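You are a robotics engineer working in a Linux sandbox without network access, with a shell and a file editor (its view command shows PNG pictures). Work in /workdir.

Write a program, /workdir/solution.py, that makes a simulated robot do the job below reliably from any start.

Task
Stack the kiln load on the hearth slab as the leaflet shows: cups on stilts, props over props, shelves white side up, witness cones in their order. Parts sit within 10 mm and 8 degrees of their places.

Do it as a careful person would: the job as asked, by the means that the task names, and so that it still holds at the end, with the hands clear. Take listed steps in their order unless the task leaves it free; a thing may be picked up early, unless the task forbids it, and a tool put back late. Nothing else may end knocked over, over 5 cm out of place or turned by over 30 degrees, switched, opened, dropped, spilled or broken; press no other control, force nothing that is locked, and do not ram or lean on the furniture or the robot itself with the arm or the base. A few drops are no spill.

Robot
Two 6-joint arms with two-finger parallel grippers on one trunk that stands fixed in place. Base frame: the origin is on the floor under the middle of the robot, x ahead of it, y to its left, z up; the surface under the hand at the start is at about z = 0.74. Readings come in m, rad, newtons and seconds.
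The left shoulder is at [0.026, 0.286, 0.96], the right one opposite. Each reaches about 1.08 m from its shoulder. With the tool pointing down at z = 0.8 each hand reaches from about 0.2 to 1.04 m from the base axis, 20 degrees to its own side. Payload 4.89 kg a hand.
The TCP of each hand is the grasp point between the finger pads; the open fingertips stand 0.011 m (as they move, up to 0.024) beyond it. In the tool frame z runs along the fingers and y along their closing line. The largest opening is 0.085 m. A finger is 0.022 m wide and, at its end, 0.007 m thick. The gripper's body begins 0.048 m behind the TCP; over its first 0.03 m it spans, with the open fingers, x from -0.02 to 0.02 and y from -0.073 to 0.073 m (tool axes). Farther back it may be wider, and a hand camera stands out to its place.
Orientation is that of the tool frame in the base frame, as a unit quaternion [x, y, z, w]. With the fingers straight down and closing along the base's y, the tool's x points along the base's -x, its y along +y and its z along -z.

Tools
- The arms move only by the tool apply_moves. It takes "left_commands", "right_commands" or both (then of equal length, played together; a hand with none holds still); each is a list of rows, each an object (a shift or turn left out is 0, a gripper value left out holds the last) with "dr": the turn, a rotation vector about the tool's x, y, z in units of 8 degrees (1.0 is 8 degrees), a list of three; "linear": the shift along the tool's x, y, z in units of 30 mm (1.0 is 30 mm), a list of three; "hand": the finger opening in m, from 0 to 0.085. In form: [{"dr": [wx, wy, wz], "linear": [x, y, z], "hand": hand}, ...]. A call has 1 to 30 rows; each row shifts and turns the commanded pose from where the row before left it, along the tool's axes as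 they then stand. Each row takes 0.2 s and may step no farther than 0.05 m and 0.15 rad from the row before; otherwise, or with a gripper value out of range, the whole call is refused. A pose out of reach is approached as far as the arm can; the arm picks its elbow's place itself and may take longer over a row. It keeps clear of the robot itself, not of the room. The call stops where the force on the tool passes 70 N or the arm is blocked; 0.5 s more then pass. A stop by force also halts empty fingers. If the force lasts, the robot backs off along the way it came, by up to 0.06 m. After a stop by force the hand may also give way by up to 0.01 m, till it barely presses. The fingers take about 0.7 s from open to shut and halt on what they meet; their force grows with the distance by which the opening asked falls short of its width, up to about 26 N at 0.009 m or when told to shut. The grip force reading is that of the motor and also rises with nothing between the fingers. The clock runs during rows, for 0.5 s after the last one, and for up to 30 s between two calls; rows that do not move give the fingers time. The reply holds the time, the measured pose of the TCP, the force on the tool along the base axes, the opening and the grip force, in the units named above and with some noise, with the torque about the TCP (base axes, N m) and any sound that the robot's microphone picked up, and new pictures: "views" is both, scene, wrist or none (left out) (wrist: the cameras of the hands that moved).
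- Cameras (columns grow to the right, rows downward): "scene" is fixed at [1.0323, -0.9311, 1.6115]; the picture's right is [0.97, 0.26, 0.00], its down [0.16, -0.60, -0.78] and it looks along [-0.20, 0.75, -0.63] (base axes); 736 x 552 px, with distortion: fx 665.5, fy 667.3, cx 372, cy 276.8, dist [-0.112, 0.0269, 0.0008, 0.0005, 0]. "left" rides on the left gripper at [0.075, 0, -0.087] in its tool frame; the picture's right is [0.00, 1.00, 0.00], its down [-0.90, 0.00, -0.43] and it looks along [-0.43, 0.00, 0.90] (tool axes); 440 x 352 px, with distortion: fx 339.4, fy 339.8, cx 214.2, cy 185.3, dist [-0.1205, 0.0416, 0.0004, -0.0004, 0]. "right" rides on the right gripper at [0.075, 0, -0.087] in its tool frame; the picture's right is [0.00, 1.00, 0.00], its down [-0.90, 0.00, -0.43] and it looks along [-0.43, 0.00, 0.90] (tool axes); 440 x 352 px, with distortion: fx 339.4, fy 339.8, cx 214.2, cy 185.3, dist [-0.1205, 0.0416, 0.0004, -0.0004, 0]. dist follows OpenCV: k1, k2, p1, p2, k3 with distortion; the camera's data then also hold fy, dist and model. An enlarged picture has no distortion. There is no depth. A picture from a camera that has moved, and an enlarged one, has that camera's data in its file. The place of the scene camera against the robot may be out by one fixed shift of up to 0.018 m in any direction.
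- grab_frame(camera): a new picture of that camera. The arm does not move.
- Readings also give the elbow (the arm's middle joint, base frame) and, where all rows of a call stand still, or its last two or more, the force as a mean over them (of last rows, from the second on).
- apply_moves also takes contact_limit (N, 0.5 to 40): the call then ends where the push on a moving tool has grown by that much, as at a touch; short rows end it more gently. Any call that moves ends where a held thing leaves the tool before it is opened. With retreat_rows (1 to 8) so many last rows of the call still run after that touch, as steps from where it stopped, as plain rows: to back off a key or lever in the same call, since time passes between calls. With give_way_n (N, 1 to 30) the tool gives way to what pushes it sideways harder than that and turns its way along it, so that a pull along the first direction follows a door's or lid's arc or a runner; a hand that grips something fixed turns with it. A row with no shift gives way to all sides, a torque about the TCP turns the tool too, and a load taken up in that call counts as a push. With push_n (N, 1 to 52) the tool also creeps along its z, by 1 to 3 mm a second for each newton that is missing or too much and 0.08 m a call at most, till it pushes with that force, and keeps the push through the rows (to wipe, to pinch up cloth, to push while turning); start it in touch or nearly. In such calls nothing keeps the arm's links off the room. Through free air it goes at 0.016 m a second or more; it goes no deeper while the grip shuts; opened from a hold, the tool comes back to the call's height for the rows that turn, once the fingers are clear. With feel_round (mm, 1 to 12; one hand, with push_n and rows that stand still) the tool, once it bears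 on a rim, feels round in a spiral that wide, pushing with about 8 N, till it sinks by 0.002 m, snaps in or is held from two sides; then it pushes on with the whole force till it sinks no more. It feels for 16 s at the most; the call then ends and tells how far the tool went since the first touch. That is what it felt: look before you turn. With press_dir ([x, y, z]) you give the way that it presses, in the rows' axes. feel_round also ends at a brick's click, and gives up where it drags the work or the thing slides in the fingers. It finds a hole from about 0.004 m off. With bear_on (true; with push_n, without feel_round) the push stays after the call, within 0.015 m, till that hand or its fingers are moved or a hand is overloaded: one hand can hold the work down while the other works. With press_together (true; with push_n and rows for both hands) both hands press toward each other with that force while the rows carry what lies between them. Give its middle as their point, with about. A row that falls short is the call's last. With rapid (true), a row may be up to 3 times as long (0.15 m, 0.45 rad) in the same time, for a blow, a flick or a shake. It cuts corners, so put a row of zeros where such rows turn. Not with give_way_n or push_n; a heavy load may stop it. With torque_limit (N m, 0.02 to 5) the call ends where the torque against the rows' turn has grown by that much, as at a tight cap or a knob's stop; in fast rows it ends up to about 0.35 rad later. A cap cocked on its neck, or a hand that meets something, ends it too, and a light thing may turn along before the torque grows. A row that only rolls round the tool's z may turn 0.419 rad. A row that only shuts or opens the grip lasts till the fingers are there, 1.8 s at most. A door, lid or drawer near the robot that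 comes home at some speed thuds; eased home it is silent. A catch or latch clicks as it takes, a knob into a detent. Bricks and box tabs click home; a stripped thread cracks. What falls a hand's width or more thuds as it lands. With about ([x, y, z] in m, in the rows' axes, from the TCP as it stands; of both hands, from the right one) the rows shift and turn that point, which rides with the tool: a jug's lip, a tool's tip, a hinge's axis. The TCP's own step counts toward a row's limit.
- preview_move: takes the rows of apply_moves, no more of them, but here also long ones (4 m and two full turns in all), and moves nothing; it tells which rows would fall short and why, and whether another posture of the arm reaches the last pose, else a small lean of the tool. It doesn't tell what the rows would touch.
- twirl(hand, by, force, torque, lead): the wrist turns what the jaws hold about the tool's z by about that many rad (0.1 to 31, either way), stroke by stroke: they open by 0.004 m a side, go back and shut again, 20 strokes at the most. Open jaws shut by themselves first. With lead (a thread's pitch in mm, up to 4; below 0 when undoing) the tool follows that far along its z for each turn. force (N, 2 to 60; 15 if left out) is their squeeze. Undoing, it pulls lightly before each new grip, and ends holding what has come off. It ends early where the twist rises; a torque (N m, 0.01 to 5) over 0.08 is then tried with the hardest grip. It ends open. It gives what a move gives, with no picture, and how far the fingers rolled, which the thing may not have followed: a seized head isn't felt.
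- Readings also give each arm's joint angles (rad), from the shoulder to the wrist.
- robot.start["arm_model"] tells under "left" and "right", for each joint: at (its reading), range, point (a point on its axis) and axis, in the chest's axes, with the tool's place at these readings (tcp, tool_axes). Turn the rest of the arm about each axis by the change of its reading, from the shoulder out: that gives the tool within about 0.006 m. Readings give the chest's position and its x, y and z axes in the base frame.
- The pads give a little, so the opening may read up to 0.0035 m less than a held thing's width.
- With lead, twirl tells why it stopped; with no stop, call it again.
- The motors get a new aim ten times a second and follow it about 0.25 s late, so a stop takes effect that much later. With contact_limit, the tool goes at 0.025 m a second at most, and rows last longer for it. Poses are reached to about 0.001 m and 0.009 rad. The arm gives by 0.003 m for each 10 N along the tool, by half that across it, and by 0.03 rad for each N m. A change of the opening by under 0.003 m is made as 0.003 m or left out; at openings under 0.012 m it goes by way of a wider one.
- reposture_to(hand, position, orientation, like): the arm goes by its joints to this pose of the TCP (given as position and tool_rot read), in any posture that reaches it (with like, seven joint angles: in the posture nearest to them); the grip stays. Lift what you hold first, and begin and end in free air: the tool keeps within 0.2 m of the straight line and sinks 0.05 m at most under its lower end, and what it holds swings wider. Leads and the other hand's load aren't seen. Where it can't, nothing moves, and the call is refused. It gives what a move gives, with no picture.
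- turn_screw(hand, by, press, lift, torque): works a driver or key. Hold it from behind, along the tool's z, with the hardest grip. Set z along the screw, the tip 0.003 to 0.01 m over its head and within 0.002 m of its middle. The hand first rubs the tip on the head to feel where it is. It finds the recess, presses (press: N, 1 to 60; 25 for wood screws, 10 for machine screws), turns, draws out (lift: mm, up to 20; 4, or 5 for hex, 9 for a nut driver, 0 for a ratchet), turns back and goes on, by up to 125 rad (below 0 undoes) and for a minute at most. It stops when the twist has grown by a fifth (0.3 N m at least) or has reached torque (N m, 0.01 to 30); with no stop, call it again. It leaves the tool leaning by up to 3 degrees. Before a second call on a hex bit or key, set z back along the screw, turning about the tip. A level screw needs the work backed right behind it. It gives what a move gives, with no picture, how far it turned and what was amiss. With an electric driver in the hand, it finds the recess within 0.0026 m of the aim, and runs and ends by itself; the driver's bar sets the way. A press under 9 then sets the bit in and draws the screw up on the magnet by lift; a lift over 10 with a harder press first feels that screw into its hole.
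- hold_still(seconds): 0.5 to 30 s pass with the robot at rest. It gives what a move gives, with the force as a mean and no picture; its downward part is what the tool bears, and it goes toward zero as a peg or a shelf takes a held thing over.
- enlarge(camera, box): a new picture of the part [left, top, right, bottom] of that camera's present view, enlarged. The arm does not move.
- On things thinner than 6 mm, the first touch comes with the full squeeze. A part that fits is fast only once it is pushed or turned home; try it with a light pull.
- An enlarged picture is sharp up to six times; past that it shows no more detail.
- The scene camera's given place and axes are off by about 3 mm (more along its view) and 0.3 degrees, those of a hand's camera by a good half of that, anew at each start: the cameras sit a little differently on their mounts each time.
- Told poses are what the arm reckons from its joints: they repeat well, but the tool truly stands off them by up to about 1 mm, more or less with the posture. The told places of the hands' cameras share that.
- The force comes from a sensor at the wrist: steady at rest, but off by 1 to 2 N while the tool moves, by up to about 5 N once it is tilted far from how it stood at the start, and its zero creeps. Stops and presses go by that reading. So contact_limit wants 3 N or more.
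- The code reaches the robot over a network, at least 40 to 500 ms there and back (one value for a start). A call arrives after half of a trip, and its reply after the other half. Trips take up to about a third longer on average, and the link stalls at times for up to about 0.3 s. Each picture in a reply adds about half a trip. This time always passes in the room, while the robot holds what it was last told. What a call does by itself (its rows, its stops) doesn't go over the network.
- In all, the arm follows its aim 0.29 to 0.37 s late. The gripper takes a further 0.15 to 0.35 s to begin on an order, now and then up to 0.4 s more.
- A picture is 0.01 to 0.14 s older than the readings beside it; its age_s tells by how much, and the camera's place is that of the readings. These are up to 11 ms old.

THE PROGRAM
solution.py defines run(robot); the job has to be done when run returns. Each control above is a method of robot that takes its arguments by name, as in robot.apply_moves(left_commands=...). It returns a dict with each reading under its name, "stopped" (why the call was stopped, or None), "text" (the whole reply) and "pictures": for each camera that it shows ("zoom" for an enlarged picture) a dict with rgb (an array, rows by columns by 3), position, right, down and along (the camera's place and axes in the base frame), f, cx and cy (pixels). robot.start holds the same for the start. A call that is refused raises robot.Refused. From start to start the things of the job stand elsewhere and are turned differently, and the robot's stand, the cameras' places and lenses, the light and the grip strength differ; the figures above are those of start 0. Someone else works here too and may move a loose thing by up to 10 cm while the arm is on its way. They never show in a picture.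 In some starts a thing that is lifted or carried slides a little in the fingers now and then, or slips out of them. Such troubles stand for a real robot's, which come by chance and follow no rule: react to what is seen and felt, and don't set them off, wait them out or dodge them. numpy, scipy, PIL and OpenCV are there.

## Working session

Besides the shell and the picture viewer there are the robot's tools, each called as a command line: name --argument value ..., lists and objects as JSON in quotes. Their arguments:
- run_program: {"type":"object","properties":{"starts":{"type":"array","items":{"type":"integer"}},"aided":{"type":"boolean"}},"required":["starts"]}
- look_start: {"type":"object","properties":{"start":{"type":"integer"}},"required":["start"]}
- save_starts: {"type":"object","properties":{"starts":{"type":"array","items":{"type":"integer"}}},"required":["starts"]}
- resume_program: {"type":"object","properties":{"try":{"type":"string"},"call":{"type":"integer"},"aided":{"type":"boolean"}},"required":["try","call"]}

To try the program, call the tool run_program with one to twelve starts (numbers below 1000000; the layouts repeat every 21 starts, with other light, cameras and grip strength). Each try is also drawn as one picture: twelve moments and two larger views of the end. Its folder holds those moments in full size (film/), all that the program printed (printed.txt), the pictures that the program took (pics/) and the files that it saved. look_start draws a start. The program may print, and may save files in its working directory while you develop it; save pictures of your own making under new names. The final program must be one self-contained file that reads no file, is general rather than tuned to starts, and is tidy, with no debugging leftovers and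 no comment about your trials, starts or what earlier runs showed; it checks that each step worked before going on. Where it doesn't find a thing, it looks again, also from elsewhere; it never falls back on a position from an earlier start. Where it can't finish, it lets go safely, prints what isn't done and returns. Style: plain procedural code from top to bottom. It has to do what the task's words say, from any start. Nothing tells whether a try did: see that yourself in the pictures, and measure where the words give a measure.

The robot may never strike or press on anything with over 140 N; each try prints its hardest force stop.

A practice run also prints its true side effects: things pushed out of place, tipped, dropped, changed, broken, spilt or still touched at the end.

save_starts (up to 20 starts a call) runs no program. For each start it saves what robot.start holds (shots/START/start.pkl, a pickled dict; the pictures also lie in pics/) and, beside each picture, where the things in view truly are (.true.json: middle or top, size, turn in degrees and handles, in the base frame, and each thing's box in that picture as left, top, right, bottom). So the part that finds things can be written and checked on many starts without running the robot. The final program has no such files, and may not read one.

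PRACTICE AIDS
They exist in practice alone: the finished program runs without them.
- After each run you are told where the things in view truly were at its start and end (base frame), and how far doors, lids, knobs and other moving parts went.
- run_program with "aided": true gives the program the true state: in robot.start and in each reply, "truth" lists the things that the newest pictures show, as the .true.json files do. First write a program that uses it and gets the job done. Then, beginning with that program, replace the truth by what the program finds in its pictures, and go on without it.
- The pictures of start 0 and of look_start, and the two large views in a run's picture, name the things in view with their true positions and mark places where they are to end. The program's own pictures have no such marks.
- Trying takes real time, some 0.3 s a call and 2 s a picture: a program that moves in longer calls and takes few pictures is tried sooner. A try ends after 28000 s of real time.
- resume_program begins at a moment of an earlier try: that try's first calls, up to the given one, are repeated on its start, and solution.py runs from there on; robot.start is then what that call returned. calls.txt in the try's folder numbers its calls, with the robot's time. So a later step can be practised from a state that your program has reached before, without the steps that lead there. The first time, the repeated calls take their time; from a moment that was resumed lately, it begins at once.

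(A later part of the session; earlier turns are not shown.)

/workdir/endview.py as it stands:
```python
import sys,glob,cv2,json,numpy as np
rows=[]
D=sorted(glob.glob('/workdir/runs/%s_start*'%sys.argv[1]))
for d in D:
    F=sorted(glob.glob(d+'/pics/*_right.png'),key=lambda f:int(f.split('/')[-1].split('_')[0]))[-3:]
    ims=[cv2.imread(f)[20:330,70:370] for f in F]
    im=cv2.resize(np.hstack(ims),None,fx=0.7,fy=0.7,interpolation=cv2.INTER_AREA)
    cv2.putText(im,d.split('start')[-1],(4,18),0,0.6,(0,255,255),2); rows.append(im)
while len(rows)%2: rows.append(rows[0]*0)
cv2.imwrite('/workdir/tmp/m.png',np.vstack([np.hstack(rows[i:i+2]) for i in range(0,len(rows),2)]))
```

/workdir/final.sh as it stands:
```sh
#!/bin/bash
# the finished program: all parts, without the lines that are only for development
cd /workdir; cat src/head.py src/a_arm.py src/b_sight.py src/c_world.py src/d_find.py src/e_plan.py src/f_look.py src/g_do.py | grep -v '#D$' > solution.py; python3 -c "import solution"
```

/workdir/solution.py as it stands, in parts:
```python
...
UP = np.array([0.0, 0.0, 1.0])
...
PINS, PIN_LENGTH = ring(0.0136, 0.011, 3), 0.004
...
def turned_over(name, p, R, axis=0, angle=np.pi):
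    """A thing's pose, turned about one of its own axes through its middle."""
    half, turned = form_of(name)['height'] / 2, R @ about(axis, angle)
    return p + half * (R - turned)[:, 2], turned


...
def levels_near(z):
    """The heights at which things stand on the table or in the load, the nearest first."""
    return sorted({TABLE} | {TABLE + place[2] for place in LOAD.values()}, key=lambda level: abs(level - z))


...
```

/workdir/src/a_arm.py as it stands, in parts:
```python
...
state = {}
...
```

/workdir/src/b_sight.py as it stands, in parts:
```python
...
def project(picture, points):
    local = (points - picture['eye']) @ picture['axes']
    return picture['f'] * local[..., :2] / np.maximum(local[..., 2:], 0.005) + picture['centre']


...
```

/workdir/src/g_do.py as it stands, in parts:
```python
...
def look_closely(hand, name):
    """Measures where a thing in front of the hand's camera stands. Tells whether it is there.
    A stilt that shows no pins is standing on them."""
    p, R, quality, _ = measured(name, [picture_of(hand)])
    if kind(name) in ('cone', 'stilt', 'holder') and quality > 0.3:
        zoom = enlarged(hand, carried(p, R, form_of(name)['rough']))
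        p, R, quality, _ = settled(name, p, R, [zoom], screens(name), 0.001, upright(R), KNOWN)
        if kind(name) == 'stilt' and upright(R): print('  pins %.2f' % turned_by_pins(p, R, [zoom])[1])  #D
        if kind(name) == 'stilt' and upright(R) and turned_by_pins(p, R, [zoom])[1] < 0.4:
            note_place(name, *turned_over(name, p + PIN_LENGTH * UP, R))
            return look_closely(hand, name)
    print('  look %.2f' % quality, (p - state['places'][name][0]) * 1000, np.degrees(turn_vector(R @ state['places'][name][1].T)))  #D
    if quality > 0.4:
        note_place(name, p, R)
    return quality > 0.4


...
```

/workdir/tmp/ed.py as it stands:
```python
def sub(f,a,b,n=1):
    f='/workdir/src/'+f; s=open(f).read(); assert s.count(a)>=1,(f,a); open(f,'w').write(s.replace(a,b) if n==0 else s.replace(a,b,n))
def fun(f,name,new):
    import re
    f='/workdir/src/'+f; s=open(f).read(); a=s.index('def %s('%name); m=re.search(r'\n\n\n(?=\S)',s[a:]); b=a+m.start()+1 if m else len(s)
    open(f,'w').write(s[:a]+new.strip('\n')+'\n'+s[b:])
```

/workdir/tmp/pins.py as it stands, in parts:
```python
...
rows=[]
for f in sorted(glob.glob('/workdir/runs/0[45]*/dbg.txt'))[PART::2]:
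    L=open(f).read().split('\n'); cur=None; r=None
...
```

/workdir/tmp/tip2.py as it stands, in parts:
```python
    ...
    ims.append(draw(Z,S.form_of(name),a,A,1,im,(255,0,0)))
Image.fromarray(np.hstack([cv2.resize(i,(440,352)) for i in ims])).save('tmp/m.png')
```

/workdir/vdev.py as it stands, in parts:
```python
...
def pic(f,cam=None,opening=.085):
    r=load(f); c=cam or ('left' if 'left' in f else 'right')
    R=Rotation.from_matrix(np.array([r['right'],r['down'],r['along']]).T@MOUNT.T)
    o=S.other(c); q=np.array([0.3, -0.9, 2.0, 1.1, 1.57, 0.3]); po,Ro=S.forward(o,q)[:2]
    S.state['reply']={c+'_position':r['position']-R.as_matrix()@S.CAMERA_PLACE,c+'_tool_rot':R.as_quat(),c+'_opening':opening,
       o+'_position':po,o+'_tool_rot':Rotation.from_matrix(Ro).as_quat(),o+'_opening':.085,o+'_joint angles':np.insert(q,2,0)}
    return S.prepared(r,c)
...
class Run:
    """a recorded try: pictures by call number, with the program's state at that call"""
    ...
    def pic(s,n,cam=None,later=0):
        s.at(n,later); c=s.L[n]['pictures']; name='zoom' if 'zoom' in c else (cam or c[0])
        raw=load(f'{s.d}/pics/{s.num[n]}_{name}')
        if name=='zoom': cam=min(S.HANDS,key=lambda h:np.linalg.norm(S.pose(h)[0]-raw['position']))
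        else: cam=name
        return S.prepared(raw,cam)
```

```bash
cd /workdir; for s in 312 313 315 317 318; do echo == $s; grep -v "^\[.*Not done\|looked\|again\| check" runs/060_start$s/dbg.txt | cut -c1-130; done; cat > tmp/tip3.py <<'E'
from vdev import *
ims=[]
for s in (312,313,317,318):
    r=Run('060_start%d'%s)
    for l in open(r.d+'/dbg.txt'):
        if 'found' in l and 'tilt' in l:
            n=int(l[1:l.index(']')]); name=l.split('found ')[1].split(' 0.')[0]
            P=r.pic(n,'right',later=1); p,R=S.state['places'][name]
            u,v=S.project(P,p+0.01*R[:,2]).astype(int); im=np.pad(P['rgb'].astype(np.uint8),((250,250),(250,250),(0,0)))[v+200:v+300,u+200:u+300]
            im=cv2.resize(im,(180,180),interpolation=cv2.INTER_CUBIC); cv2.putText(im,'%d %d %s'%(s,n,l.split()[-1]),(3,15),0,.5,(255,255,0),1); ims.append(im)
ims+=[0*ims[0]]*(-len(ims)%5)
Image.fromarray(np.vstack([np.hstack(ims[i:i+5]) for i in range(0,len(ims),5)])).save('tmp/m.png')
E
python3 -c "exec(open('tmp/tip3.py').read())"
```

```text
== 312
[22] CAPSIZE second stilt 4.064069869005864
[25]   pins 1.16
[25]   look 0.88 [-1.7  0.1  0. ] [0. 0. 0.]
[28]   grip 33.5 22.5 [ 0.2 -0.   0.5]
[31]   held 0.85 False [-0.5  0.  -0. ] [-0.  -2.7 -0. ] open 33.5
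[34]   down 3.4 [ 0.2 -0.5] [-0.6 -0.1  2.4]
[42]    found second stilt 0.81 [335.7 -46.1 751.4] tilt 0
[44]   pins 0.01
[45]   look 0.59 [-0.6 -1.1 -0. ] [ 0.  -0.   4.3]
[45] Trouble: the way to the second stilt is not free
[45] RIGHT second stilt right 2.162002542714644 goal lean 68 cpu 102
[47]   look 0.41 [ 0.1  4.2 -0. ] [-0.  0.  3.]
[50]   grip 33.5 22.6 [-1.4  0.   0.2]
[53]   held 0.83 True [-1.2  0.7  2.1] [-0.  -4.8 -0. ] open 33.5
[56]   down 1.6 [ 0.1 -0.8] [ 0.4 -0.5  1.4]
[62]    found second stilt 0.82 [ 420.4 -137.9  746.5] tilt 0
[64]   pins 1.30
[64]   look 0.88 [ 0.5 -0.4 -0. ] [0. 0. 0.]
[64] UPRIGHT second stilt
[64] CAPSIZE dish 1.1661551668740957
[65]   look 0.72 [ 4.3 -3.   0. ] [ 0.  0. -0.]
[68]   grip 57.5 17.8 [-0.9  1.1 -0.2]
[71]   held 0.75 False [ 0.  -0.4 -1.3] [-0. -0.  0.] open 57.5
[74]   down -3.7 [ 0.1 -0. ] [-1.4 -2.2  0.8]
[80]    found dish 0.81 [ 590.3 -355.6  750.7] tilt 180
[80] RIGHT dish right 0.8121510532611623 goal lean 68 cpu 142
[82]   look 0.97 [-0.6 -0.6  0. ] [-0.   0.  -0.8]
[85]   grip 56.0 22.1 [-0.  -0.1  0.5]
[87]    !! call 87 stopped in row 19 (right hand): the held thing left the tool; the commanded pose is now the measured one []
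[87] Trouble: a move was stopped: stopped in row 19 (right hand): the held thing left the tool; the commanded pose is now the meas
[91]    found dish 0.82 [ 714.8 -442.   750.7] tilt 180
[91] RIGHT dish right 0.9141590292591073 goal lean 68 cpu 156
[92]   look 0.91 [ 0.7  0.9 -0. ] [-0.   0.   0.8]
[95]   grip 54.0 12.6 [1.2 0.7 0.2]
[98]   held 0.85 False [ 0.   0.6 -1. ] [-0.   0.5  0. ] open 54.0
[101]   down -1.3 [-0.3  0.9] [-0.3 -1.9  1.7]
[107]    found dish 0.83 [ 601.6 -377.7  750.7] tilt 0
[107] UPRIGHT dish
[109] cpu 164.2
== 313
[22] CAPSIZE green cup 4.771853375597853
[24]   look 0.81 [0.4 0.8 0. ] [0. 0. 0.]
[27]   grip 49.2 25.9 [-0.1 -0.8 -0.1]
[30]   held 0.41 False [ 0.4  0.1 -0.7] [0.  0.4 0. ] open 49.2
[33]   down -1.1 [ 0.1 -0.6] [-0.6  0.6 -2.3]
[40]    found green cup 0.71 [316.  -68.1 761. ] tilt 180
[40] RIGHT green cup right 1.5953116897767168 goal lean 40 cpu 92
[41]   look 0.80 [ 0.5 -0.5  0. ] [-0.  -0.   1.5]
[44]   grip 46.0 19.9 [-0.   0.9  0.5]
[47]   held 0.86 False [-2.4  1.1  0.2] [-0.  -1.8 -0.1] open 45.6
[50]   down -1.7 [ 0.1 -0.7] [2.3 6.5 2.4]
[56]    found green cup 0.84 [ 463.7 -229.8  761. ] tilt 0
[56] UPRIGHT green cup
[56] CAPSIZE dish inf
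[56] UPRIGHT dish
[58] cpu 104.4
== 315
[22] CAPSIZE dish inf
[22] UPRIGHT dish
[22] CAPSIZE blue cup inf
[22] UPRIGHT blue cup
[24] cpu 55.5
== 317
[22] CAPSIZE dish inf
[22] UPRIGHT dish
[22] CAPSIZE blue cup 3.2179726992421136
[23]   look 0.82 [1.  0.2 0. ] [ 0.  0. -0.]
[26]   grip 49.3 25.6 [ 0.1  0.1 -0.4]
[29]   held 0.76 False [0.5 0.3 0.3] [0.  2.1 0. ] open 49.3
[32]   down 0.6 [-0.3  0.5] [ 0.  -2.6  2.1]
[38]    found blue cup 0.77 [ 416.8 -200.5  761. ] tilt 180
[38] RIGHT blue cup right 2.4276745016968473 goal lean 40 cpu 88
[39]   look 0.89 [ 0.9 -0.4  0. ] [-0.  -0.   0.8]
[42]   grip 46.8 25.6 [-0.5  0.   0.3]
[45]   held 0.87 False [-0.3  0.6  0.3] [-0.  -1.7 -0. ] open 46.8
[48]   down 0.5 [-0.1 -0.2] [ 0.3 -1.5  2.1]
[54]    found blue cup 0.90 [323.5 -83.6 761. ] tilt 0
[54] UPRIGHT blue cup
[56] cpu 97.6
== 318
[22] CAPSIZE green cup 2.7732308484315045
[23]   look 0.91 [ 0.6 -0.4  0. ] [-0. -0.  0.]
[26]   grip 48.1 10.7 [-0.   0.7 -0.2]
[29]   held 0.82 False [ 0.1 -0.4  1.4] [ 0.  -0.2 -0. ] open 48.1
[32]   down 0.7 [-0.2  0.8] [0.7 1.9 1.7]
[38]    found green cup 0.71 [ 400.3 -178.2  761. ] tilt 180
[38] RIGHT green cup right 1.4508784294041637 goal lean 40 cpu 84
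[39]   look 0.84 [ 0.5 -0.4  0. ] [-0.   0.   0.7]
[42]   grip 46.0 10.6 [-0.2  0.3  0.1]
[45]   held 0.85 False [-1.7  0.2  0.4] [ 0.  -0.6  0. ] open 46.0
[48]   down -0.7 [-0.4  0.2] [0.7 1.7 1.5]
[54]    found green cup 0.85 [ 572.4 -345.1  761. ] tilt 0
[54] UPRIGHT green cup
[54] CAPSIZE dish 1.0952839734724986
[55]   look 0.74 [ 3.3 -1.1  0. ] [-0. -0.  0.]
[58]   grip 57.7 13.5 [-1.   0.6  0.3]
[61]   held 0.76 False [ 0.8  0.1 -0.1] [ 0.   0.3 -0. ] open 57.7
[64]   down -3.2 [0.2 0.1] [0.4 2.  1.1]
[70]    found dish 0.79 [ 702.2 -469.2  750.7] tilt 180
[70] RIGHT dish right 1.1961390589480392 goal lean 68 cpu 110
[71]   look 0.90 [3.3 1.7 0. ] [ 0.  -0.   4.8]
[74]   grip 54.1 13.4 [-0.7 -0.  -0.4]
[77]   held 0.75 False [ 1.5  0.3 -1.9] [-0.  -0.1  0.1] open 54.1
[80]   down -3.8 [-0.2  0.6] [0.1 2.  1.2]
[86]    found dish 0.79 [ 857.1 -376.4  750.7] tilt 0
[86] UPRIGHT dish
[88] cpu 124.0
```

View /workdir/tmp/m.png

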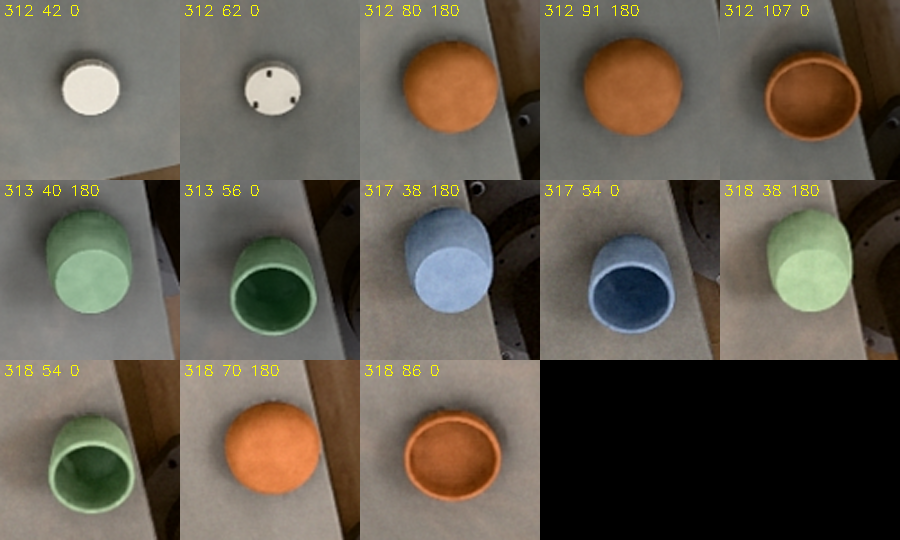

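```bash
cd /workdir; python3 - <<'E'
exec(open('tmp/ed.py').read())
sub('g_do.py','''turned_over(name, p + PIN_LENGTH * UP, R))''','''turned_over(name, np.r_[p[:2], levels_near(p[2])[0] + PIN_LENGTH], R))''')
E
./final.sh; awk 'length>120' solution.py; diff tmp/final_v3.py solution.py; python3 -m pyflakes solution.py 2>&1 | head; grep -n "print(" solution.py
```

```text
7c7
< from itertools import islice, product
---
> from itertools import chain, islice, product
364c364
< PINS = ring(0.0136, 0.011, 3)
---
> PINS, PIN_LENGTH = ring(0.0136, 0.011, 3), 0.004
798c798
<         half[2] += 0.002
---
>         half[2] += PIN_LENGTH / 2
832a833,837
> def overturned(name, R):
>     """Whether a small part that has a top and a bottom is upside down."""
>     return R[2, 2] < -0.5 and 'prop' not in name and name not in SHELVES
> 
> 
844c849
<     """A stilt's axes, turned so that its pins lie on the dark spots."""
---
>     """A stilt's axes, turned so that its pins lie on the dark spots, and how much darker than its face these are."""
847,849c852,854
<     light = sum(sampled(picture['tones'], project(picture, carried(p, turns, near)))[..., 0].mean(1) * picture['f']
<                 for picture in pictures)
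<     return turns[light.argmin()]
---
>     light = [sampled(picture['tones'], project(picture, carried(p, turns, near)))[..., 0] for picture in pictures]
>     light = np.average(light, 0, [picture['f'] for picture in pictures]).mean(1)
>     return turns[light.argmin()], np.median(light) - light.min()
860,861c865,866
<     if kind(name) == 'stilt':
<         R = turned_by_pins(p, R, pictures)
---
>     if kind(name) == 'stilt' and not overturned(name, R):
>         R = turned_by_pins(p, R, pictures)[0]
948c953,954
<     """A measured pose, made level and put on the table or the load where it nearly is so."""
---
>     """A measured pose, made level and put on the table or the load where it nearly is so.
>     Which side of a stilt is up shows only from close by."""
950c956
<     if 'prop' in name and R[2, 2] < 0:
---
>     if ('prop' in name or 'stilt' in name) and R[2, 2] < 0:
1172c1178
< LEEWAY = {'shelf': 0.006, 'holder': 0.006, 'dish': 0.006}
---
> LEEWAY = {'shelf': 0.006, 'holder': 0.006, 'dish': 0.006, 'cone': 0.0028}
1213,1214c1219,1223
<     """How wide a thing is between the fingers, where the tool has these axes in its frame."""
<     return form_of(name)['height'] if np.abs(R[..., 2, 1]).max() > 0.9 else GRIPS[kind(name)][0]
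---
>     """How wide a thing is between the fingers, where the tool has these axes in its frame.
>     Cups and the dish narrow toward their feet."""
>     if np.abs(R[..., 2, 1]).max() > 0.9:
>         return form_of(name)['height']
>     return GRIPS[kind(name)][0] - 0.0025 * (kind(name) in ('cup', 'dish') and R[..., 2, 2].min() > 0)
1245c1254
<     elif not upright(goal[1]):
---
>     elif 'prop' in name and not upright(goal[1]):
1274a1284,1285
>     if overturned(name, place[1]):
>         p, R = joined(*turned_over(name, np.zeros(3), np.eye(3)), p, R)
1420a1432,1435
> def own_turns(name):
>     return about(2, np.radians({0: [0], 3: [0, 40, 80]}.get(form_of(name)['folds'], [0, 180, 90, 270])))
> 
> 
1424d1438
<     turns = about(2, np.radians({0: [0], 3: [0, 40, 80]}.get(form['folds'], [0, 90, 180, 270])))
1426c1440,1463
<     return [(spot, R) for R in turns] + [(spot + form['radius'] * UP - form['height'] / 2 * R[:, 2], R) for R in laid]
---
>     return ([(spot, R) for R in own_turns(name)]
>             + [(spot + form['radius'] * UP - form['height'] / 2 * R[:, 2], R) for R in laid])
> 
> 
> def tipped(name, away_from):
>     """Lists of poses at free spots on the table for an overturned thing: leaning so that it settles on its foot when
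>     it is let go, then on its side, and then upside down as it is."""
>     spots = list(islice(free_spots(away_from), 3))
>     for lean in np.radians([40 if kind(name) == 'cup' else 68, 90, 180]):
>         turns = [about(2, bearing) @ about(1, lean) @ turn
>                  for bearing, turn in product(np.radians(range(15, 360, 60)), own_turns(name))]
>         outlines = carried(np.zeros(3), np.array(turns), form_of(name)['corners'])
>         middles = np.c_[outlines.mean(1)[:, :2], outlines[..., 2].min(1)]
>         yield [(spot - middle, R) for spot in spots for middle, R in zip(middles, turns)]
> 
> 
> def plan_to_tip(name):
>     """A plan that turns an overturned thing as far toward upright as a hand can."""
>     places, best = state['places'], {'cost': np.inf, 'blockers': []}
>     for poses in tipped(name, places[name][0]):
>         best = min([best] + [best_plan(name, place, places) for place in poses], key=lambda option: option['cost'])
>         if best['cost'] < 3 * AWKWARD:
>             break
>     return best
1431a1469,1470
>     if overturned(name, places[name][1]):
>         return plan_to_tip(name)
1712,1713c1751,1753
< def look_closely(hand, name, sure=0.4):
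<     """Measures where a thing in front of the hand's camera stands. Tells whether it is there."""
---
> def look_closely(hand, name):
>     """Measures where a thing in front of the hand's camera stands. Tells whether it is there.
>     A stilt that shows no pins is standing on them."""
1718c1758,1761
<     if quality > sure:
---
>         if kind(name) == 'stilt' and upright(R) and turned_by_pins(p, R, [zoom])[1] < 0.4:
>             note_place(name, *turned_over(name, np.r_[p[:2], levels_near(p[2])[0] + PIN_LENGTH], R))
>             return look_closely(hand, name)
>     if quality > 0.4:
1720c1763
<     return quality > sure
---
>     return quality > 0.4
1856,1860c1899,1903
<     name = state['held'][hand][0]
<     for lying, spot in product((False, True), islice(free_spots(pose(hand)[0]), 12)):
<         for place in rests(name, spot, lying):
<             if stance_for(hand, place):
<                 return place
---
>     name, here = state['held'][hand][0], pose(hand)[0]
>     places = [rests(name, spot, lying) for lying, spot in product((False, True), islice(free_spots(here), 12))]
>     for place in chain(*tipped(name, here) if overturned(name, state['lost'][name][1]) else places):
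>         if stance_for(hand, place):
>             return place
1988a2032,2034
>     if 'prop' not in name and not upright(goal[1]):
>         forget(name)
>         return get_clear()
python3.13: No module named pyflakes
2088:        print('Trouble:', trouble)
2117:    print('Not done: ' + ', '.join(to_do()) if to_do() else 'The load is stacked.')
```

run_program --starts '[400,401,402,403,404,405,406,407,408,409,410,411]'

```text
start 400: the program ran to its end; ended at 852 s after 304 calls; force stops 0; side effects: none; picture: runs/061_start400/film.png
truly, at the start (base frame, m): hearth slab middle [0.808, 0.07, 0.755], turned -44.0 degrees; tall kiln prop middle [0.558, -0.005, 0.772], turned -55.0 degrees; short kiln prop middle [0.755, 0.332, 0.765], turned -37.0 degrees; tall kiln prop middle [0.705, 0.229, 0.772], turned -94.0 degrees; short kiln prop middle [0.674, 0.111, 0.765], turned 48.0 degrees; tall kiln prop middle [0.554, 0.084, 0.772], turned 84.0 degrees; short kiln prop middle [0.475, 0.166, 0.765], turned -167.0 degrees; kiln stilt middle [0.525, 0.203, 0.746], turned 1.0 degrees; chalky espresso cup middle [0.581, -0.083, 0.761], turned -105.0 degrees; kiln stilt middle [0.655, 0.17, 0.746], turned -57.0 degrees; chalky espresso cup middle [0.674, 0.322, 0.761], turned -97.0 degrees; kiln shelf middle [1.001, -0.109, 0.826], turned 135.0 degrees; kiln shelf middle [1.036, -0.142, 0.826], turned 135.0 degrees; cone holder middle [0.753, -0.081, 0.746], turned -81.0 degrees; witness cone middle [0.742, -0.249, 0.76], turned -102.0 degrees; witness cone middle [0.872, -0.108, 0.76], turned -25.0 degrees
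truly, at the end (base frame, m): hearth slab middle [0.808, 0.07, 0.755], turned -44.0 degrees; tall kiln prop middle [0.723, 0.068, 0.802], turned -35.0 degrees; short kiln prop middle [0.723, 0.068, 0.869], turned -31.0 degrees; tall kiln prop middle [0.809, -0.014, 0.802], turned -86.0 degrees; short kiln prop middle [0.81, -0.015, 0.869], turned 31.0 degrees; kiln stilt middle [0.844, 0.046, 0.776], turned -45.0 degrees; chalky espresso cup middle [0.844, 0.046, 0.804], turned -92.0 degrees; kiln shelf middle [0.808, 0.069, 0.839], turned -134.0 degrees; kiln shelf middle [0.807, 0.07, 0.898], turned -134.0 degrees; cone holder middle [0.803, 0.058, 0.85], turned -44.0 degrees; witness cone middle [0.804, 0.056, 0.868], turned -164.0 degrees; witness cone middle [0.82, 0.039, 0.868], turned 76.0 degrees; terracotta salt dish middle [0.801, 0.064, 0.914], turned -43.0 degrees
Trouble: the cone did not meet the holder
Trouble: the cone did not meet the holder
Trouble: the cone did not meet the holder
The load is stacked.

start 401: the program ran to its end; ended at 1009 s after 292 calls; force stops 0; side effects: none; picture: runs/061_start401/film.png
truly, at the start (base frame, m): hearth slab middle [0.806, 0.029, 0.755], turned -45.0 degrees; tall kiln prop middle [0.622, 0.166, 0.772], turned 143.0 degrees; short kiln prop middle [0.526, 0.031, 0.765], turned 160.0 degrees; tall kiln prop middle [0.569, 0.066, 0.772], turned 151.0 degrees; short kiln prop middle [0.586, 0.006, 0.765], turned 112.0 degrees; tall kiln prop middle [0.745, 0.164, 0.772], turned -58.0 degrees; kiln stilt middle [0.707, -0.125, 0.746], turned -7.0 degrees; chalky espresso cup middle [0.661, 0.08, 0.761], turned -150.0 degrees; kiln stilt middle [0.616, 0.251, 0.746], turned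 117.0 degrees; chalky espresso cup middle [0.552, 0.193, 0.761], turned 72.0 degrees; kiln shelf middle [1.043, -0.117, 0.826], turned 135.0 degrees; kiln shelf middle [1.08, -0.147, 0.826], turned 135.0 degrees; cone holder middle [0.644, -0.044, 0.746], turned -138.0 degrees; witness cone middle [0.882, -0.083, 0.76], turned -79.0 degrees; witness cone middle [0.963, -0.279, 0.76], turned 108.0 degrees; witness cone middle [0.768, -0.152, 0.76], turned 14.0 degrees
truly, at the end (base frame, m): hearth slab middle [0.806, 0.029, 0.755], turned -45.0 degrees; short kiln prop middle [0.721, 0.028, 0.869], turned 132.0 degrees; tall kiln prop middle [0.72, 0.028, 0.802], turned 148.0 degrees; tall kiln prop middle [0.805, -0.055, 0.802], turned -42.0 degrees; short kiln prop middle [0.806, -0.055, 0.869], turned -89.0 degrees; kiln stilt middle [0.843, 0.004, 0.776], turned 75.0 degrees; chalky espresso cup middle [0.845, 0.003, 0.804], turned 38.0 degrees; kiln shelf middle [0.806, 0.029, 0.839], turned -135.0 degrees; kiln shelf middle [0.805, 0.03, 0.898], turned -135.0 degrees; cone holder middle [0.796, 0.022, 0.85], turned -45.0 degrees; witness cone middle [0.797, 0.02, 0.868], turned -165.0 degrees; witness cone middle [0.816, 0.001, 0.868], turned -165.0 degrees; terracotta salt dish middle [0.799, 0.022, 0.914], turned -105.0 degrees
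Trouble: the second stilt has moved
Trouble: the way to the third short prop is not free
The load is stacked.

start 402: the program ran to its end; ended at 785 s after 270 calls; force stops 0; side effects: none; picture: runs/061_start402/film.png
truly, at the start (base frame, m): hearth slab middle [0.778, 0.062, 0.755], turned -50.0 degrees; tall kiln prop middle [0.772, -0.18, 0.772], turned -128.0 degrees; short kiln prop middle [0.738, 0.236, 0.765], turned -29.0 degrees; tall kiln prop middle [0.531, 0.185, 0.772], turned 127.0 degrees; short kiln prop middle [0.552, -0.038, 0.765], turned -147.0 degrees; tall kiln prop middle [0.662, 0.297, 0.772], turned -83.0 degrees; short kiln prop middle [0.632, 0.197, 0.765], turned -107.0 degrees; kiln stilt middle [0.747, 0.337, 0.746], turned 34.0 degrees; chalky espresso cup middle [0.572, 0.046, 0.761], turned 17.0 degrees; kiln stilt middle [0.45, 0.062, 0.746], turned 84.0 degrees; chalky espresso cup middle [0.567, 0.245, 0.761], turned -97.0 degrees; kiln shelf middle [0.999, -0.139, 0.826], turned 0.0 degrees; kiln shelf middle [1.025, -0.18, 0.826], turned 0.0 degrees; cone holder middle [0.682, -0.103, 0.746], turned -120.0 degrees; witness cone middle [0.878, -0.068, 0.76], turned 161.0 degrees; witness cone middle [0.93, -0.039, 0.76], turned -172.0 degrees
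truly, at the end (base frame, m): hearth slab middle [0.778, 0.062, 0.755], turned -50.0 degrees; tall kiln prop middle [0.771, -0.023, 0.802], turned -105.0 degrees; short kiln prop middle [0.771, -0.023, 0.869], turned -26.0 degrees; tall kiln prop middle [0.694, 0.07, 0.802], turned 123.0 degrees; short kiln prop middle [0.692, 0.07, 0.869], turned -109.0 degrees; kiln shelf middle [0.778, 0.062, 0.839], turned -140.0 degrees; kiln shelf middle [0.779, 0.061, 0.898], turned -140.0 degrees; cone holder middle [0.767, 0.054, 0.85], turned -51.0 degrees; witness cone middle [0.765, 0.055, 0.868], turned 69.0 degrees; witness cone middle [0.787, 0.035, 0.868], turned -50.0 degrees; terracotta salt dish middle [0.771, 0.056, 0.914], turned -114.0 degrees
The load is stacked.

start 403: the program ran to its end; ended at 960 s after 309 calls; force stops 0; side effects: none; picture: runs/061_start403/film.png
truly, at the start (base frame, m): hearth slab middle [0.802, 0.042, 0.755], turned -127.0 degrees; tall kiln prop middle [0.784, 0.44, 0.772], turned -132.0 degrees; short kiln prop middle [0.685, 0.115, 0.765], turned -20.0 degrees; tall kiln prop middle [0.797, 0.35, 0.772], turned -100.0 degrees; short kiln prop middle [0.625, 0.054, 0.765], turned 131.0 degrees; tall kiln prop middle [0.742, 0.273, 0.772], turned 28.0 degrees; short kiln prop middle [0.554, 0.161, 0.765], turned -14.0 degrees; kiln stilt middle [0.69, 0.19, 0.746], turned 35.0 degrees; chalky espresso cup middle [0.508, 0.213, 0.761], turned 102.0 degrees; kiln stilt middle [0.472, 0.046, 0.746], turned 81.0 degrees; chalky espresso cup middle [0.572, -0.004, 0.761], turned -160.0 degrees; kiln shelf middle [1.03, -0.139, 0.826], turned 0.0 degrees; kiln shelf middle [1.044, -0.185, 0.826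], turned 0.0 degrees; cone holder middle [0.594, -0.1, 0.746], turned 22.0 degrees; witness cone middle [0.759, -0.154, 0.76], turned 62.0 degrees; witness cone middle [0.87, -0.105, 0.76], turned -146.0 degrees
truly, at the end (base frame, m): hearth slab middle [0.802, 0.042, 0.755], turned -127.0 degrees; tall kiln prop middle [0.717, 0.031, 0.802], turned -117.0 degrees; short kiln prop middle [0.79, 0.126, 0.869], turned 34.0 degrees; tall kiln prop middle [0.85, 0.006, 0.802], turned -40.0 degrees; short kiln prop middle [0.85, 0.005, 0.869], turned -178.0 degrees; tall kiln prop middle [0.789, 0.126, 0.802], turned 1.0 degrees; short kiln prop middle [0.719, 0.029, 0.869], turned -16.0 degrees; kiln stilt middle [0.781, 0.003, 0.776], turned -7.0 degrees; kiln stilt middle [0.835, 0.072, 0.776], turned -127.0 degrees; chalky espresso cup middle [0.782, 0.003, 0.804], turned -164.0 degrees; kiln shelf middle [0.802, 0.042, 0.839], turned -127.0 degrees; kiln shelf middle [0.801, 0.042, 0.898], turned -127.0 degrees; cone holder middle [0.791, 0.048, 0.85], turned -127.0 degrees; witness cone middle [0.809, 0.068, 0.868], turned -127.0 degrees; witness cone middle [0.792, 0.05, 0.868], turned -9.0 degrees; witness cone middle [0.776, 0.028, 0.868], turned -7.0 degrees
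The load is stacked.

start 404: the program ran to its end; ended at 976 s after 308 calls; force stops 0; side effects: none; picture: runs/061_start404/film.png
truly, at the start (base frame, m): hearth slab middle [0.816, 0.066, 0.755], turned -43.0 degrees; tall kiln prop middle [0.503, 0.031, 0.772], turned -40.0 degrees; short kiln prop middle [0.592, 0.139, 0.765], turned -169.0 degrees; tall kiln prop middle [0.666, 0.313, 0.772], turned -6.0 degrees; short kiln prop middle [0.615, -0.105, 0.765], turned 133.0 degrees; tall kiln prop middle [0.752, 0.417, 0.772], turned 179.0 degrees; short kiln prop middle [0.581, -0.035, 0.765], turned -143.0 degrees; kiln stilt middle [0.658, 0.03, 0.746], turned 87.0 degrees; chalky espresso cup middle [0.578, 0.318, 0.761], turned 36.0 degrees; kiln stilt middle [0.679, 0.174, 0.746], turned 111.0 degrees; chalky espresso cup middle [0.553, 0.207, 0.761], turned -58.0 degrees; kiln shelf middle [0.992, -0.116, 0.826], turned 135.0 degrees; kiln shelf middle [1.027, -0.148, 0.826], turned 135.0 degrees; cone holder middle [0.725, -0.094, 0.746], turned -74.0 degrees; witness cone middle [0.821, -0.219, 0.76], turned -172.0 degrees; witness cone middle [1.033, -0.263, 0.76], turned -162.0 degrees
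truly, at the end (base frame, m): hearth slab middle [0.816, 0.066, 0.755], turned -43.0 degrees; tall kiln prop middle [0.82, -0.019, 0.802], turned -43.0 degrees; short kiln prop middle [0.82, -0.019, 0.869], turned -172.0 degrees; tall kiln prop middle [0.732, 0.063, 0.802], turned -5.0 degrees; short kiln prop middle [0.73, 0.063, 0.869], turned 137.0 degrees; kiln stilt middle [0.854, 0.043, 0.776], turned 81.0 degrees; chalky espresso cup middle [0.855, 0.044, 0.804], turned 22.0 degrees; kiln shelf middle [0.816, 0.066, 0.839], turned -132.0 degrees; kiln shelf middle [0.815, 0.066, 0.898], turned -132.0 degrees; cone holder middle [0.808, 0.057, 0.85], turned -41.0 degrees; witness cone middle [0.806, 0.059, 0.868], turned 79.0 degrees; witness cone middle [0.826, 0.041, 0.868], turned 79.0 degrees; terracotta salt dish middle [0.809, 0.058, 0.914], turned 121.0 degrees
The load is stacked.

start 405: the program ran to its end; ended at 862 s after 280 calls; force stops 0; side effects: none; picture: runs/061_start405/film.png
truly, at the start (base frame, m): hearth slab middle [0.78, 0.003, 0.755], turned -43.0 degrees; tall kiln prop middle [0.626, 0.163, 0.772], turned -13.0 degrees; short kiln prop middle [0.651, 0.114, 0.765], turned 136.0 degrees; tall kiln prop middle [0.686, 0.346, 0.772], turned -56.0 degrees; short kiln prop middle [0.516, -0.085, 0.765], turned 43.0 degrees; tall kiln prop middle [0.741, 0.142, 0.772], turned 57.0 degrees; short kiln prop middle [0.675, 0.219, 0.765], turned -75.0 degrees; kiln stilt middle [0.532, -0.004, 0.746], turned 175.0 degrees; chalky espresso cup middle [0.566, 0.107, 0.761], turned 38.0 degrees; kiln stilt middle [0.569, 0.253, 0.746], turned -167.0 degrees; chalky espresso cup middle [0.52, 0.178, 0.761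], turned -71.0 degrees; kiln shelf middle [1.017, -0.109, 0.826], turned 135.0 degrees; kiln shelf middle [1.047, -0.147, 0.826], turned 135.0 degrees; cone holder middle [0.771, -0.209, 0.746], turned -112.0 degrees; witness cone middle [0.891, -0.121, 0.76], turned -68.0 degrees; witness cone middle [1.079, -0.209, 0.76], turned 57.0 degrees
truly, at the end (base frame, m): hearth slab middle [0.78, 0.003, 0.755], turned -43.0 degrees; tall kiln prop middle [0.694, 0.0, 0.802], turned -21.0 degrees; short kiln prop middle [0.783, -0.081, 0.869], turned 135.0 degrees; tall kiln prop middle [0.821, 0.049, 0.802], turned -63.0 degrees; short kiln prop middle [0.695, 0.0, 0.869], turned 49.0 degrees; tall kiln prop middle [0.783, -0.082, 0.802], turned 41.0 degrees; kiln stilt middle [0.816, -0.02, 0.776], turned 77.0 degrees; chalky espresso cup middle [0.751, 0.039, 0.804], turned 37.0 degrees; kiln stilt middle [0.752, 0.038, 0.776], turned -166.0 degrees; chalky espresso cup middle [0.818, -0.02, 0.804], turned -72.0 degrees; kiln shelf middle [0.779, 0.004, 0.839], turned -133.0 degrees; kiln shelf middle [0.777, 0.004, 0.898], turned -133.0 degrees; cone holder middle [0.77, -0.004, 0.85], turned -44.0 degrees; witness cone middle [0.772, -0.002, 0.868], turned -44.0 degrees; witness cone middle [0.792, -0.021, 0.868], turned -44.0 degrees; terracotta salt dish middle [0.772, -0.003, 0.914], turned 9.0 degrees
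The load is stacked.

start 406: the program ran to its end; ended at 1812 s after 405 calls; force stops 0; side effects: none; picture: runs/061_start406/film.png
truly, at the start (base frame, m): hearth slab middle [0.806, 0.028, 0.755], turned -45.0 degrees; tall kiln prop middle [0.695, 0.103, 0.772], turned -145.0 degrees; short kiln prop middle [0.723, -0.079, 0.765], turned -160.0 degrees; tall kiln prop middle [0.52, 0.138, 0.772], turned 48.0 degrees; short kiln prop middle [0.624, 0.024, 0.765], turned -161.0 degrees; tall kiln prop middle [0.636, 0.257, 0.772], turned 30.0 degrees; short kiln prop middle [0.767, 0.186, 0.765], turned -90.0 degrees; kiln stilt middle [0.591, 0.087, 0.746], turned 65.0 degrees; chalky espresso cup middle [0.59, 0.188, 0.761], turned 118.0 degrees; kiln stilt middle [0.712, 0.384, 0.746], turned 121.0 degrees; chalky espresso cup middle [0.636, -0.076, 0.761], turned -38.0 degrees; kiln shelf middle [1.002, -0.125, 0.826], turned 135.0 degrees; kiln shelf middle [1.033, -0.161, 0.826], turned 135.0 degrees; cone holder middle [0.672, -0.152, 0.746], turned -136.0 degrees; witness cone middle [0.949, -0.248, 0.76], turned 109.0 degrees; witness cone middle [0.728, 0.161, 0.76], turned 89.0 degrees
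truly, at the end (base frame, m): hearth slab middle [0.806, 0.028, 0.755], turned -45.0 degrees; tall kiln prop middle [0.806, -0.058, 0.802], turned 172.0 degrees; short kiln prop middle [0.806, -0.057, 0.869], turned -147.0 degrees; short kiln prop middle [0.847, 0.069, 0.869], turned 169.0 degrees; tall kiln prop middle [0.721, 0.027, 0.802], turned 40.0 degrees; short kiln prop middle [0.721, 0.026, 0.869], turned -91.0 degrees; kiln stilt middle [0.841, 0.002, 0.776], turned 77.0 degrees; chalky espresso cup middle [0.842, 0.0, 0.804], turned -40.0 degrees; kiln shelf middle [0.807, 0.028, 0.839], turned -135.0 degrees; kiln shelf middle [0.832, -0.24, 0.752], turned -35.0 degrees; cone holder middle [0.798, 0.017, 0.85], turned -42.0 degrees; witness cone middle [0.776, 0.037, 0.868], turned 78.0 degrees; witness cone middle [0.799, 0.016, 0.868], turned -161.0 degrees; witness cone middle [0.819, 0.001, 0.868], turned -42.0 degrees; terracotta salt dish middle [0.891, -0.091, 0.751], turned -137.0 degrees
Trouble: a move was stopped: stopped in row 14 (right hand): the held thing left the tool; the commanded pose is now the measured one
Trouble: the second shelf was not found
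Trouble: the second shelf was not found
Trouble: the second shelf was not found
Trouble: the second shelf was not found
Trouble: the second shelf was not found
Trouble: the second shelf was not found
Trouble: the second shelf was not found
Not done: second shelf, dish

start 407: the program ran to its end; ended at 895 s after 309 calls; force stops 0; side effects: none; picture: runs/061_start407/film.png
truly, at the start (base frame, m): hearth slab middle [0.815, 0.066, 0.755], turned -43.0 degrees; tall kiln prop middle [0.695, -0.018, 0.772], turned -31.0 degrees; short kiln prop middle [0.685, 0.213, 0.765], turned 16.0 degrees; tall kiln prop middle [0.641, 0.184, 0.772], turned -143.0 degrees; short kiln prop middle [0.609, 0.266, 0.765], turned 43.0 degrees; tall kiln prop middle [0.575, 0.137, 0.772], turned 61.0 degrees; short kiln prop middle [0.709, 0.29, 0.765], turned 82.0 degrees; kiln stilt middle [0.484, 0.009, 0.746], turned -141.0 degrees; chalky espresso cup middle [0.631, 0.078, 0.761], turned 132.0 degrees; kiln stilt middle [0.749, 0.372, 0.746], turned -68.0 degrees; chalky espresso cup middle [0.559, 0.044, 0.761], turned 23.0 degrees; kiln shelf middle [1.024, -0.114, 0.826], turned 135.0 degrees; kiln shelf middle [1.058, -0.148, 0.826], turned 135.0 degrees; cone holder middle [0.589, -0.062, 0.746], turned -128.0 degrees; witness cone middle [0.902, -0.045, 0.76], turned -109.0 degrees; witness cone middle [0.777, -0.177, 0.76], turned -137.0 degrees
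truly, at the end (base frame, m): hearth slab middle [0.815, 0.066, 0.755], turned -43.0 degrees; tall kiln prop middle [0.73, 0.063, 0.802], turned -47.0 degrees; short kiln prop middle [0.818, -0.02, 0.869], turned 49.0 degrees; short kiln prop middle [0.731, 0.062, 0.869], turned 46.0 degrees; tall kiln prop middle [0.82, -0.02, 0.802], turned 60.0 degrees; kiln stilt middle [0.853, 0.041, 0.776], turned -42.0 degrees; chalky espresso cup middle [0.852, 0.04, 0.804], turned 66.0 degrees; kiln shelf middle [0.814, 0.067, 0.839], turned -132.0 degrees; kiln shelf middle [0.815, 0.066, 0.898], turned -132.0 degrees; cone holder middle [0.81, 0.055, 0.85], turned -43.0 degrees; witness cone middle [0.811, 0.057, 0.868], turned -43.0 degrees; witness cone middle [0.83, 0.035, 0.868], turned -162.0 degrees; terracotta salt dish middle [0.809, 0.057, 0.914], turned 27.0 degrees
Trouble: the third short prop has moved
The load is stacked.

start 408: the program ran to its end; ended at 927 s after 282 calls; force stops 0; side effects: none; picture: runs/061_start408/film.png
truly, at the start (base frame, m): hearth slab middle [0.775, 0.064, 0.755], turned -43.0 degrees; tall kiln prop middle [0.62, 0.164, 0.772], turned -143.0 degrees; short kiln prop middle [0.588, 0.292, 0.765], turned -40.0 degrees; tall kiln prop middle [0.719, 0.345, 0.772], turned -106.0 degrees; short kiln prop middle [0.419, 0.052, 0.765], turned 72.0 degrees; tall kiln prop middle [0.688, 0.19, 0.772], turned -83.0 degrees; short kiln prop middle [0.666, 0.373, 0.765], turned -44.0 degrees; kiln stilt middle [0.521, 0.106, 0.746], turned -119.0 degrees; chalky espresso cup middle [0.636, -0.01, 0.761], turned 37.0 degrees; kiln stilt middle [0.711, -0.082, 0.746], turned -86.0 degrees; chalky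 espresso cup middle [0.472, 0.188, 0.761], turned -147.0 degrees; kiln shelf middle [1.014, -0.116, 0.826], turned 0.0 degrees; kiln shelf middle [1.049, -0.15, 0.826], turned 0.0 degrees; cone holder middle [0.638, -0.126, 0.746], turned -92.0 degrees; witness cone middle [0.898, -0.139, 0.76], turned -95.0 degrees; witness cone middle [0.886, -0.045, 0.76], turned 80.0 degrees
truly, at the end (base frame, m): hearth slab middle [0.775, 0.064, 0.755], turned -43.0 degrees; tall kiln prop middle [0.777, -0.019, 0.802], turned -141.0 degrees; short kiln prop middle [0.777, -0.021, 0.869], turned -39.0 degrees; tall kiln prop middle [0.69, 0.062, 0.802], turned -78.0 degrees; short kiln prop middle [0.689, 0.061, 0.869], turned -43.0 degrees; kiln stilt middle [0.811, 0.04, 0.776], turned -162.0 degrees; chalky espresso cup middle [0.81, 0.04, 0.804], turned -143.0 degrees; kiln shelf middle [0.774, 0.064, 0.839], turned -133.0 degrees; kiln shelf middle [0.774, 0.063, 0.898], turned -133.0 degrees; cone holder middle [0.763, 0.053, 0.85], turned -43.0 degrees; witness cone middle [0.764, 0.055, 0.868], turned -43.0 degrees; witness cone middle [0.783, 0.033, 0.868], turned -163.0 degrees; terracotta salt dish middle [0.767, 0.056, 0.914], turned 102.0 degrees
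Trouble: a move was stopped: stopped in row 12 (right hand): the held thing left the tool; the commanded pose is now the measured one
The load is stacked.

start 409: the program ran to its end; ended at 866 s after 283 calls; force stops 0; side effects: none; picture: runs/061_start409/film.png
truly, at the start (base frame, m): hearth slab middle [0.796, 0.033, 0.755], turned -50.0 degrees; tall kiln prop middle [0.628, 0.131, 0.772], turned -115.0 degrees; short kiln prop middle [0.692, 0.162, 0.765], turned 148.0 degrees; tall kiln prop middle [0.683, 0.221, 0.772], turned 37.0 degrees; short kiln prop middle [0.475, 0.08, 0.765], turned -61.0 degrees; tall kiln prop middle [0.723, 0.315, 0.772], turned 152.0 degrees; short kiln prop middle [0.558, 0.129, 0.765], turned 19.0 degrees; kiln stilt middle [0.65, -0.021, 0.746], turned 18.0 degrees; chalky espresso cup middle [0.538, -0.022, 0.761], turned 79.0 degrees; kiln stilt middle [0.604, 0.218, 0.746], turned 168.0 degrees; chalky espresso cup middle [0.633, 0.35, 0.761], turned 163.0 degrees; kiln shelf middle [0.942, -0.061, 0.826], turned 135.0 degrees; kiln shelf middle [0.97, -0.1, 0.826], turned 135.0 degrees; cone holder middle [0.735, -0.246, 0.746], turned 88.0 degrees; witness cone middle [0.623, -0.118, 0.76], turned -129.0 degrees; witness cone middle [0.649, -0.141, 0.76], turned 179.0 degrees
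truly, at the end (base frame, m): hearth slab middle [0.796, 0.033, 0.755], turned -50.0 degrees; tall kiln prop middle [0.789, -0.051, 0.802], turned -137.0 degrees; short kiln prop middle [0.789, -0.051, 0.869], turned 145.0 degrees; tall kiln prop middle [0.71, 0.04, 0.802], turned 38.0 degrees; tall kiln prop middle [0.841, 0.073, 0.802], turned 149.0 degrees; short kiln prop middle [0.711, 0.04, 0.869], turned 16.0 degrees; kiln stilt middle [0.829, 0.006, 0.776], turned 69.0 degrees; chalky espresso cup middle [0.828, 0.006, 0.804], turned 163.0 degrees; kiln shelf middle [0.796, 0.033, 0.839], turned -140.0 degrees; kiln shelf middle [0.797, 0.033, 0.898], turned -140.0 degrees; cone holder middle [0.783, 0.025, 0.85], turned -50.0 degrees; witness cone middle [0.784, 0.023, 0.868], turned -170.0 degrees; witness cone middle [0.801, 0.003, 0.868], turned -170.0 degrees; terracotta salt dish middle [0.788, 0.028, 0.914], turned 60.0 degrees
Trouble: a move was stopped: stopped in row 9 (right hand): the held thing left the tool; the commanded pose is now the measured one
Trouble: the first short prop is not where it was
The load is stacked.

start 410: the program ran to its end; ended at 875 s after 272 calls; force stops 0; side effects: none; picture: runs/061_start410/film.png
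truly, at the start (base frame, m): hearth slab middle [0.82, 0.041, 0.755], turned -44.0 degrees; tall kiln prop middle [0.749, 0.187, 0.772], turned 94.0 degrees; short kiln prop middle [0.651, 0.085, 0.765], turned 141.0 degrees; tall kiln prop middle [0.959, -0.03, 0.772], turned 12.0 degrees; short kiln prop middle [0.519, 0.069, 0.765], turned -23.0 degrees; tall kiln prop middle [0.616, 0.193, 0.772], turned 121.0 degrees; short kiln prop middle [0.558, -0.092, 0.765], turned 164.0 degrees; kiln stilt middle [0.425, 0.06, 0.746], turned -68.0 degrees; chalky espresso cup middle [0.717, -0.186, 0.761], turned -113.0 degrees; kiln stilt middle [0.722, 0.3, 0.746], turned 180.0 degrees; chalky espresso cup middle [0.688, 0.382, 0.761], turned 89.0 degrees; kiln shelf middle [0.99, -0.146, 0.826], turned 135.0 degrees; kiln shelf middle [1.027, -0.176, 0.826], turned 135.0 degrees; cone holder middle [0.626, -0.016, 0.746], turned -37.0 degrees; witness cone middle [0.67, -0.074, 0.76], turned -82.0 degrees; witness cone middle [0.876, -0.299, 0.76], turned -102.0 degrees
truly, at the end (base frame, m): hearth slab middle [0.82, 0.041, 0.755], turned -44.0 degrees; tall kiln prop middle [0.733, 0.039, 0.802], turned 94.0 degrees; short kiln prop middle [0.735, 0.04, 0.869], turned 140.0 degrees; tall kiln prop middle [0.821, -0.044, 0.802], turned 5.0 degrees; short kiln prop middle [0.823, -0.044, 0.869], turned -24.0 degrees; kiln stilt middle [0.856, 0.015, 0.776], turned -162.0 degrees; chalky espresso cup middle [0.856, 0.014, 0.804], turned 89.0 degrees; kiln shelf middle [0.819, 0.04, 0.839], turned -133.0 degrees; kiln shelf middle [0.819, 0.041, 0.898], turned -133.0 degrees; cone holder middle [0.813, 0.032, 0.85], turned -43.0 degrees; witness cone middle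 [0.811, 0.032, 0.868], turned 76.0 degrees; witness cone middle [0.833, 0.012, 0.868], turned -164.0 degrees; terracotta salt dish middle [0.814, 0.032, 0.914], turned 47.0 degrees
The load is stacked.

start 411: the program ran to its end; ended at 867 s after 269 calls; force stops 0; side effects: none; picture: runs/061_start411/film.png
truly, at the start (base frame, m): hearth slab middle [0.795, 0.059, 0.755], turned -31.0 degrees; tall kiln prop middle [0.734, 0.32, 0.772], turned 137.0 degrees; short kiln prop middle [0.462, 0.157, 0.765], turned -154.0 degrees; tall kiln prop middle [0.588, 0.143, 0.772], turned -44.0 degrees; short kiln prop middle [0.611, 0.255, 0.765], turned -170.0 degrees; tall kiln prop middle [0.735, 0.398, 0.772], turned -28.0 degrees; short kiln prop middle [0.611, 0.337, 0.765], turned -93.0 degrees; kiln stilt middle [0.583, 0.206, 0.746], turned 49.0 degrees; chalky espresso cup middle [0.557, -0.057, 0.761], turned 158.0 degrees; kiln stilt middle [0.504, 0.067, 0.746], turned -1.0 degrees; chalky espresso cup middle [0.68, -0.105, 0.761], turned 28.0 degrees; kiln shelf middle [1.022, -0.139, 0.826], turned 0.0 degrees; kiln shelf middle [1.054, -0.175, 0.826], turned 0.0 degrees; cone holder middle [0.748, -0.319, 0.746], turned 38.0 degrees; witness cone middle [0.886, -0.106, 0.76], turned 93.0 degrees; witness cone middle [0.606, -0.165, 0.76], turned 150.0 degrees
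truly, at the end (base frame, m): hearth slab middle [0.795, 0.059, 0.755], turned -31.0 degrees; short kiln prop middle [0.713, 0.039, 0.869], turned -153.0 degrees; tall kiln prop middle [0.711, 0.038, 0.802], turned -45.0 degrees; short kiln prop middle [0.815, -0.023, 0.869], turned -167.0 degrees; tall kiln prop middle [0.814, -0.023, 0.802], turned -27.0 degrees; chalky espresso cup middle [0.76, 0.088, 0.804], turned 163.0 degrees; kiln shelf middle [0.797, 0.059, 0.839], turned -121.0 degrees; kiln shelf middle [0.796, 0.059, 0.898], turned -120.0 degrees; cone holder middle [0.79, 0.048, 0.85], turned -32.0 degrees; witness cone middle [0.792, 0.046, 0.868], turned -152.0 degrees; witness cone middle [0.814, 0.032, 0.868], turned -153.0 degrees; terracotta salt dish middle [0.789, 0.051, 0.914], turned 88.0 degrees
The load is stacked.
```

```bash
cd /workdir; cp solution.py tmp/final_v4.py; cp -r src tmp/src_v4; python3 endview.py 061; python3 midview.py 061; ls runs/061_start406/film runs/061_start406/pics | tail -5; grep -n "" runs/061_start406/calls.txt | sed -n '235,275p' | tr '\n' ' '
```

```text
460_right.png
461_right.json
461_right.png
462_right.json
462_right.png
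235:235 739.1 s apply_moves 236:236 744.4 s apply_moves 237:237 768.2 s apply_moves 238:238 770.0 s apply_moves 239:239 772.7 s apply_moves 240:240 775.9 s apply_moves 241:241 778.3 s apply_moves 242:242 780.5 s apply_moves 243:243 789.1 s apply_moves 244:244 795.5 s apply_moves 245:245 799.1 s apply_moves 246:246 804.7 s apply_moves 247:247 812.4 s apply_moves 248:248 816.4 s apply_moves 249:249 819.6 s apply_moves 250:250 823.6 s apply_moves 251:251 838.4 s apply_moves 252:252 841.1 s apply_moves 253:253 843.7 s apply_moves 254:254 846.6 s apply_moves 255:255 849.3 s apply_moves 256:256 852.1 s apply_moves 257:257 855.1 s apply_moves 258:258 858.0 s apply_moves 259:259 891.3 s apply_moves 260:260 893.9 s apply_moves 261:261 896.4 s apply_moves 262:262 899.1 s apply_moves 263:263 901.7 s apply_moves 264:264 904.6 s apply_moves 265:265 907.4 s apply_moves 266:266 910.2 s apply_moves 267:267 942.8 s apply_moves 268:268 946.4 s apply_moves 269:269 952.0 s apply_moves 270:270 958.3 s apply_moves 271:271 962.3 s apply_moves 272:272 965.5 s apply_moves 273:273 969.6 s apply_moves 274:274 983.6 s apply_moves 275:275 986.2 s apply_moves 
```

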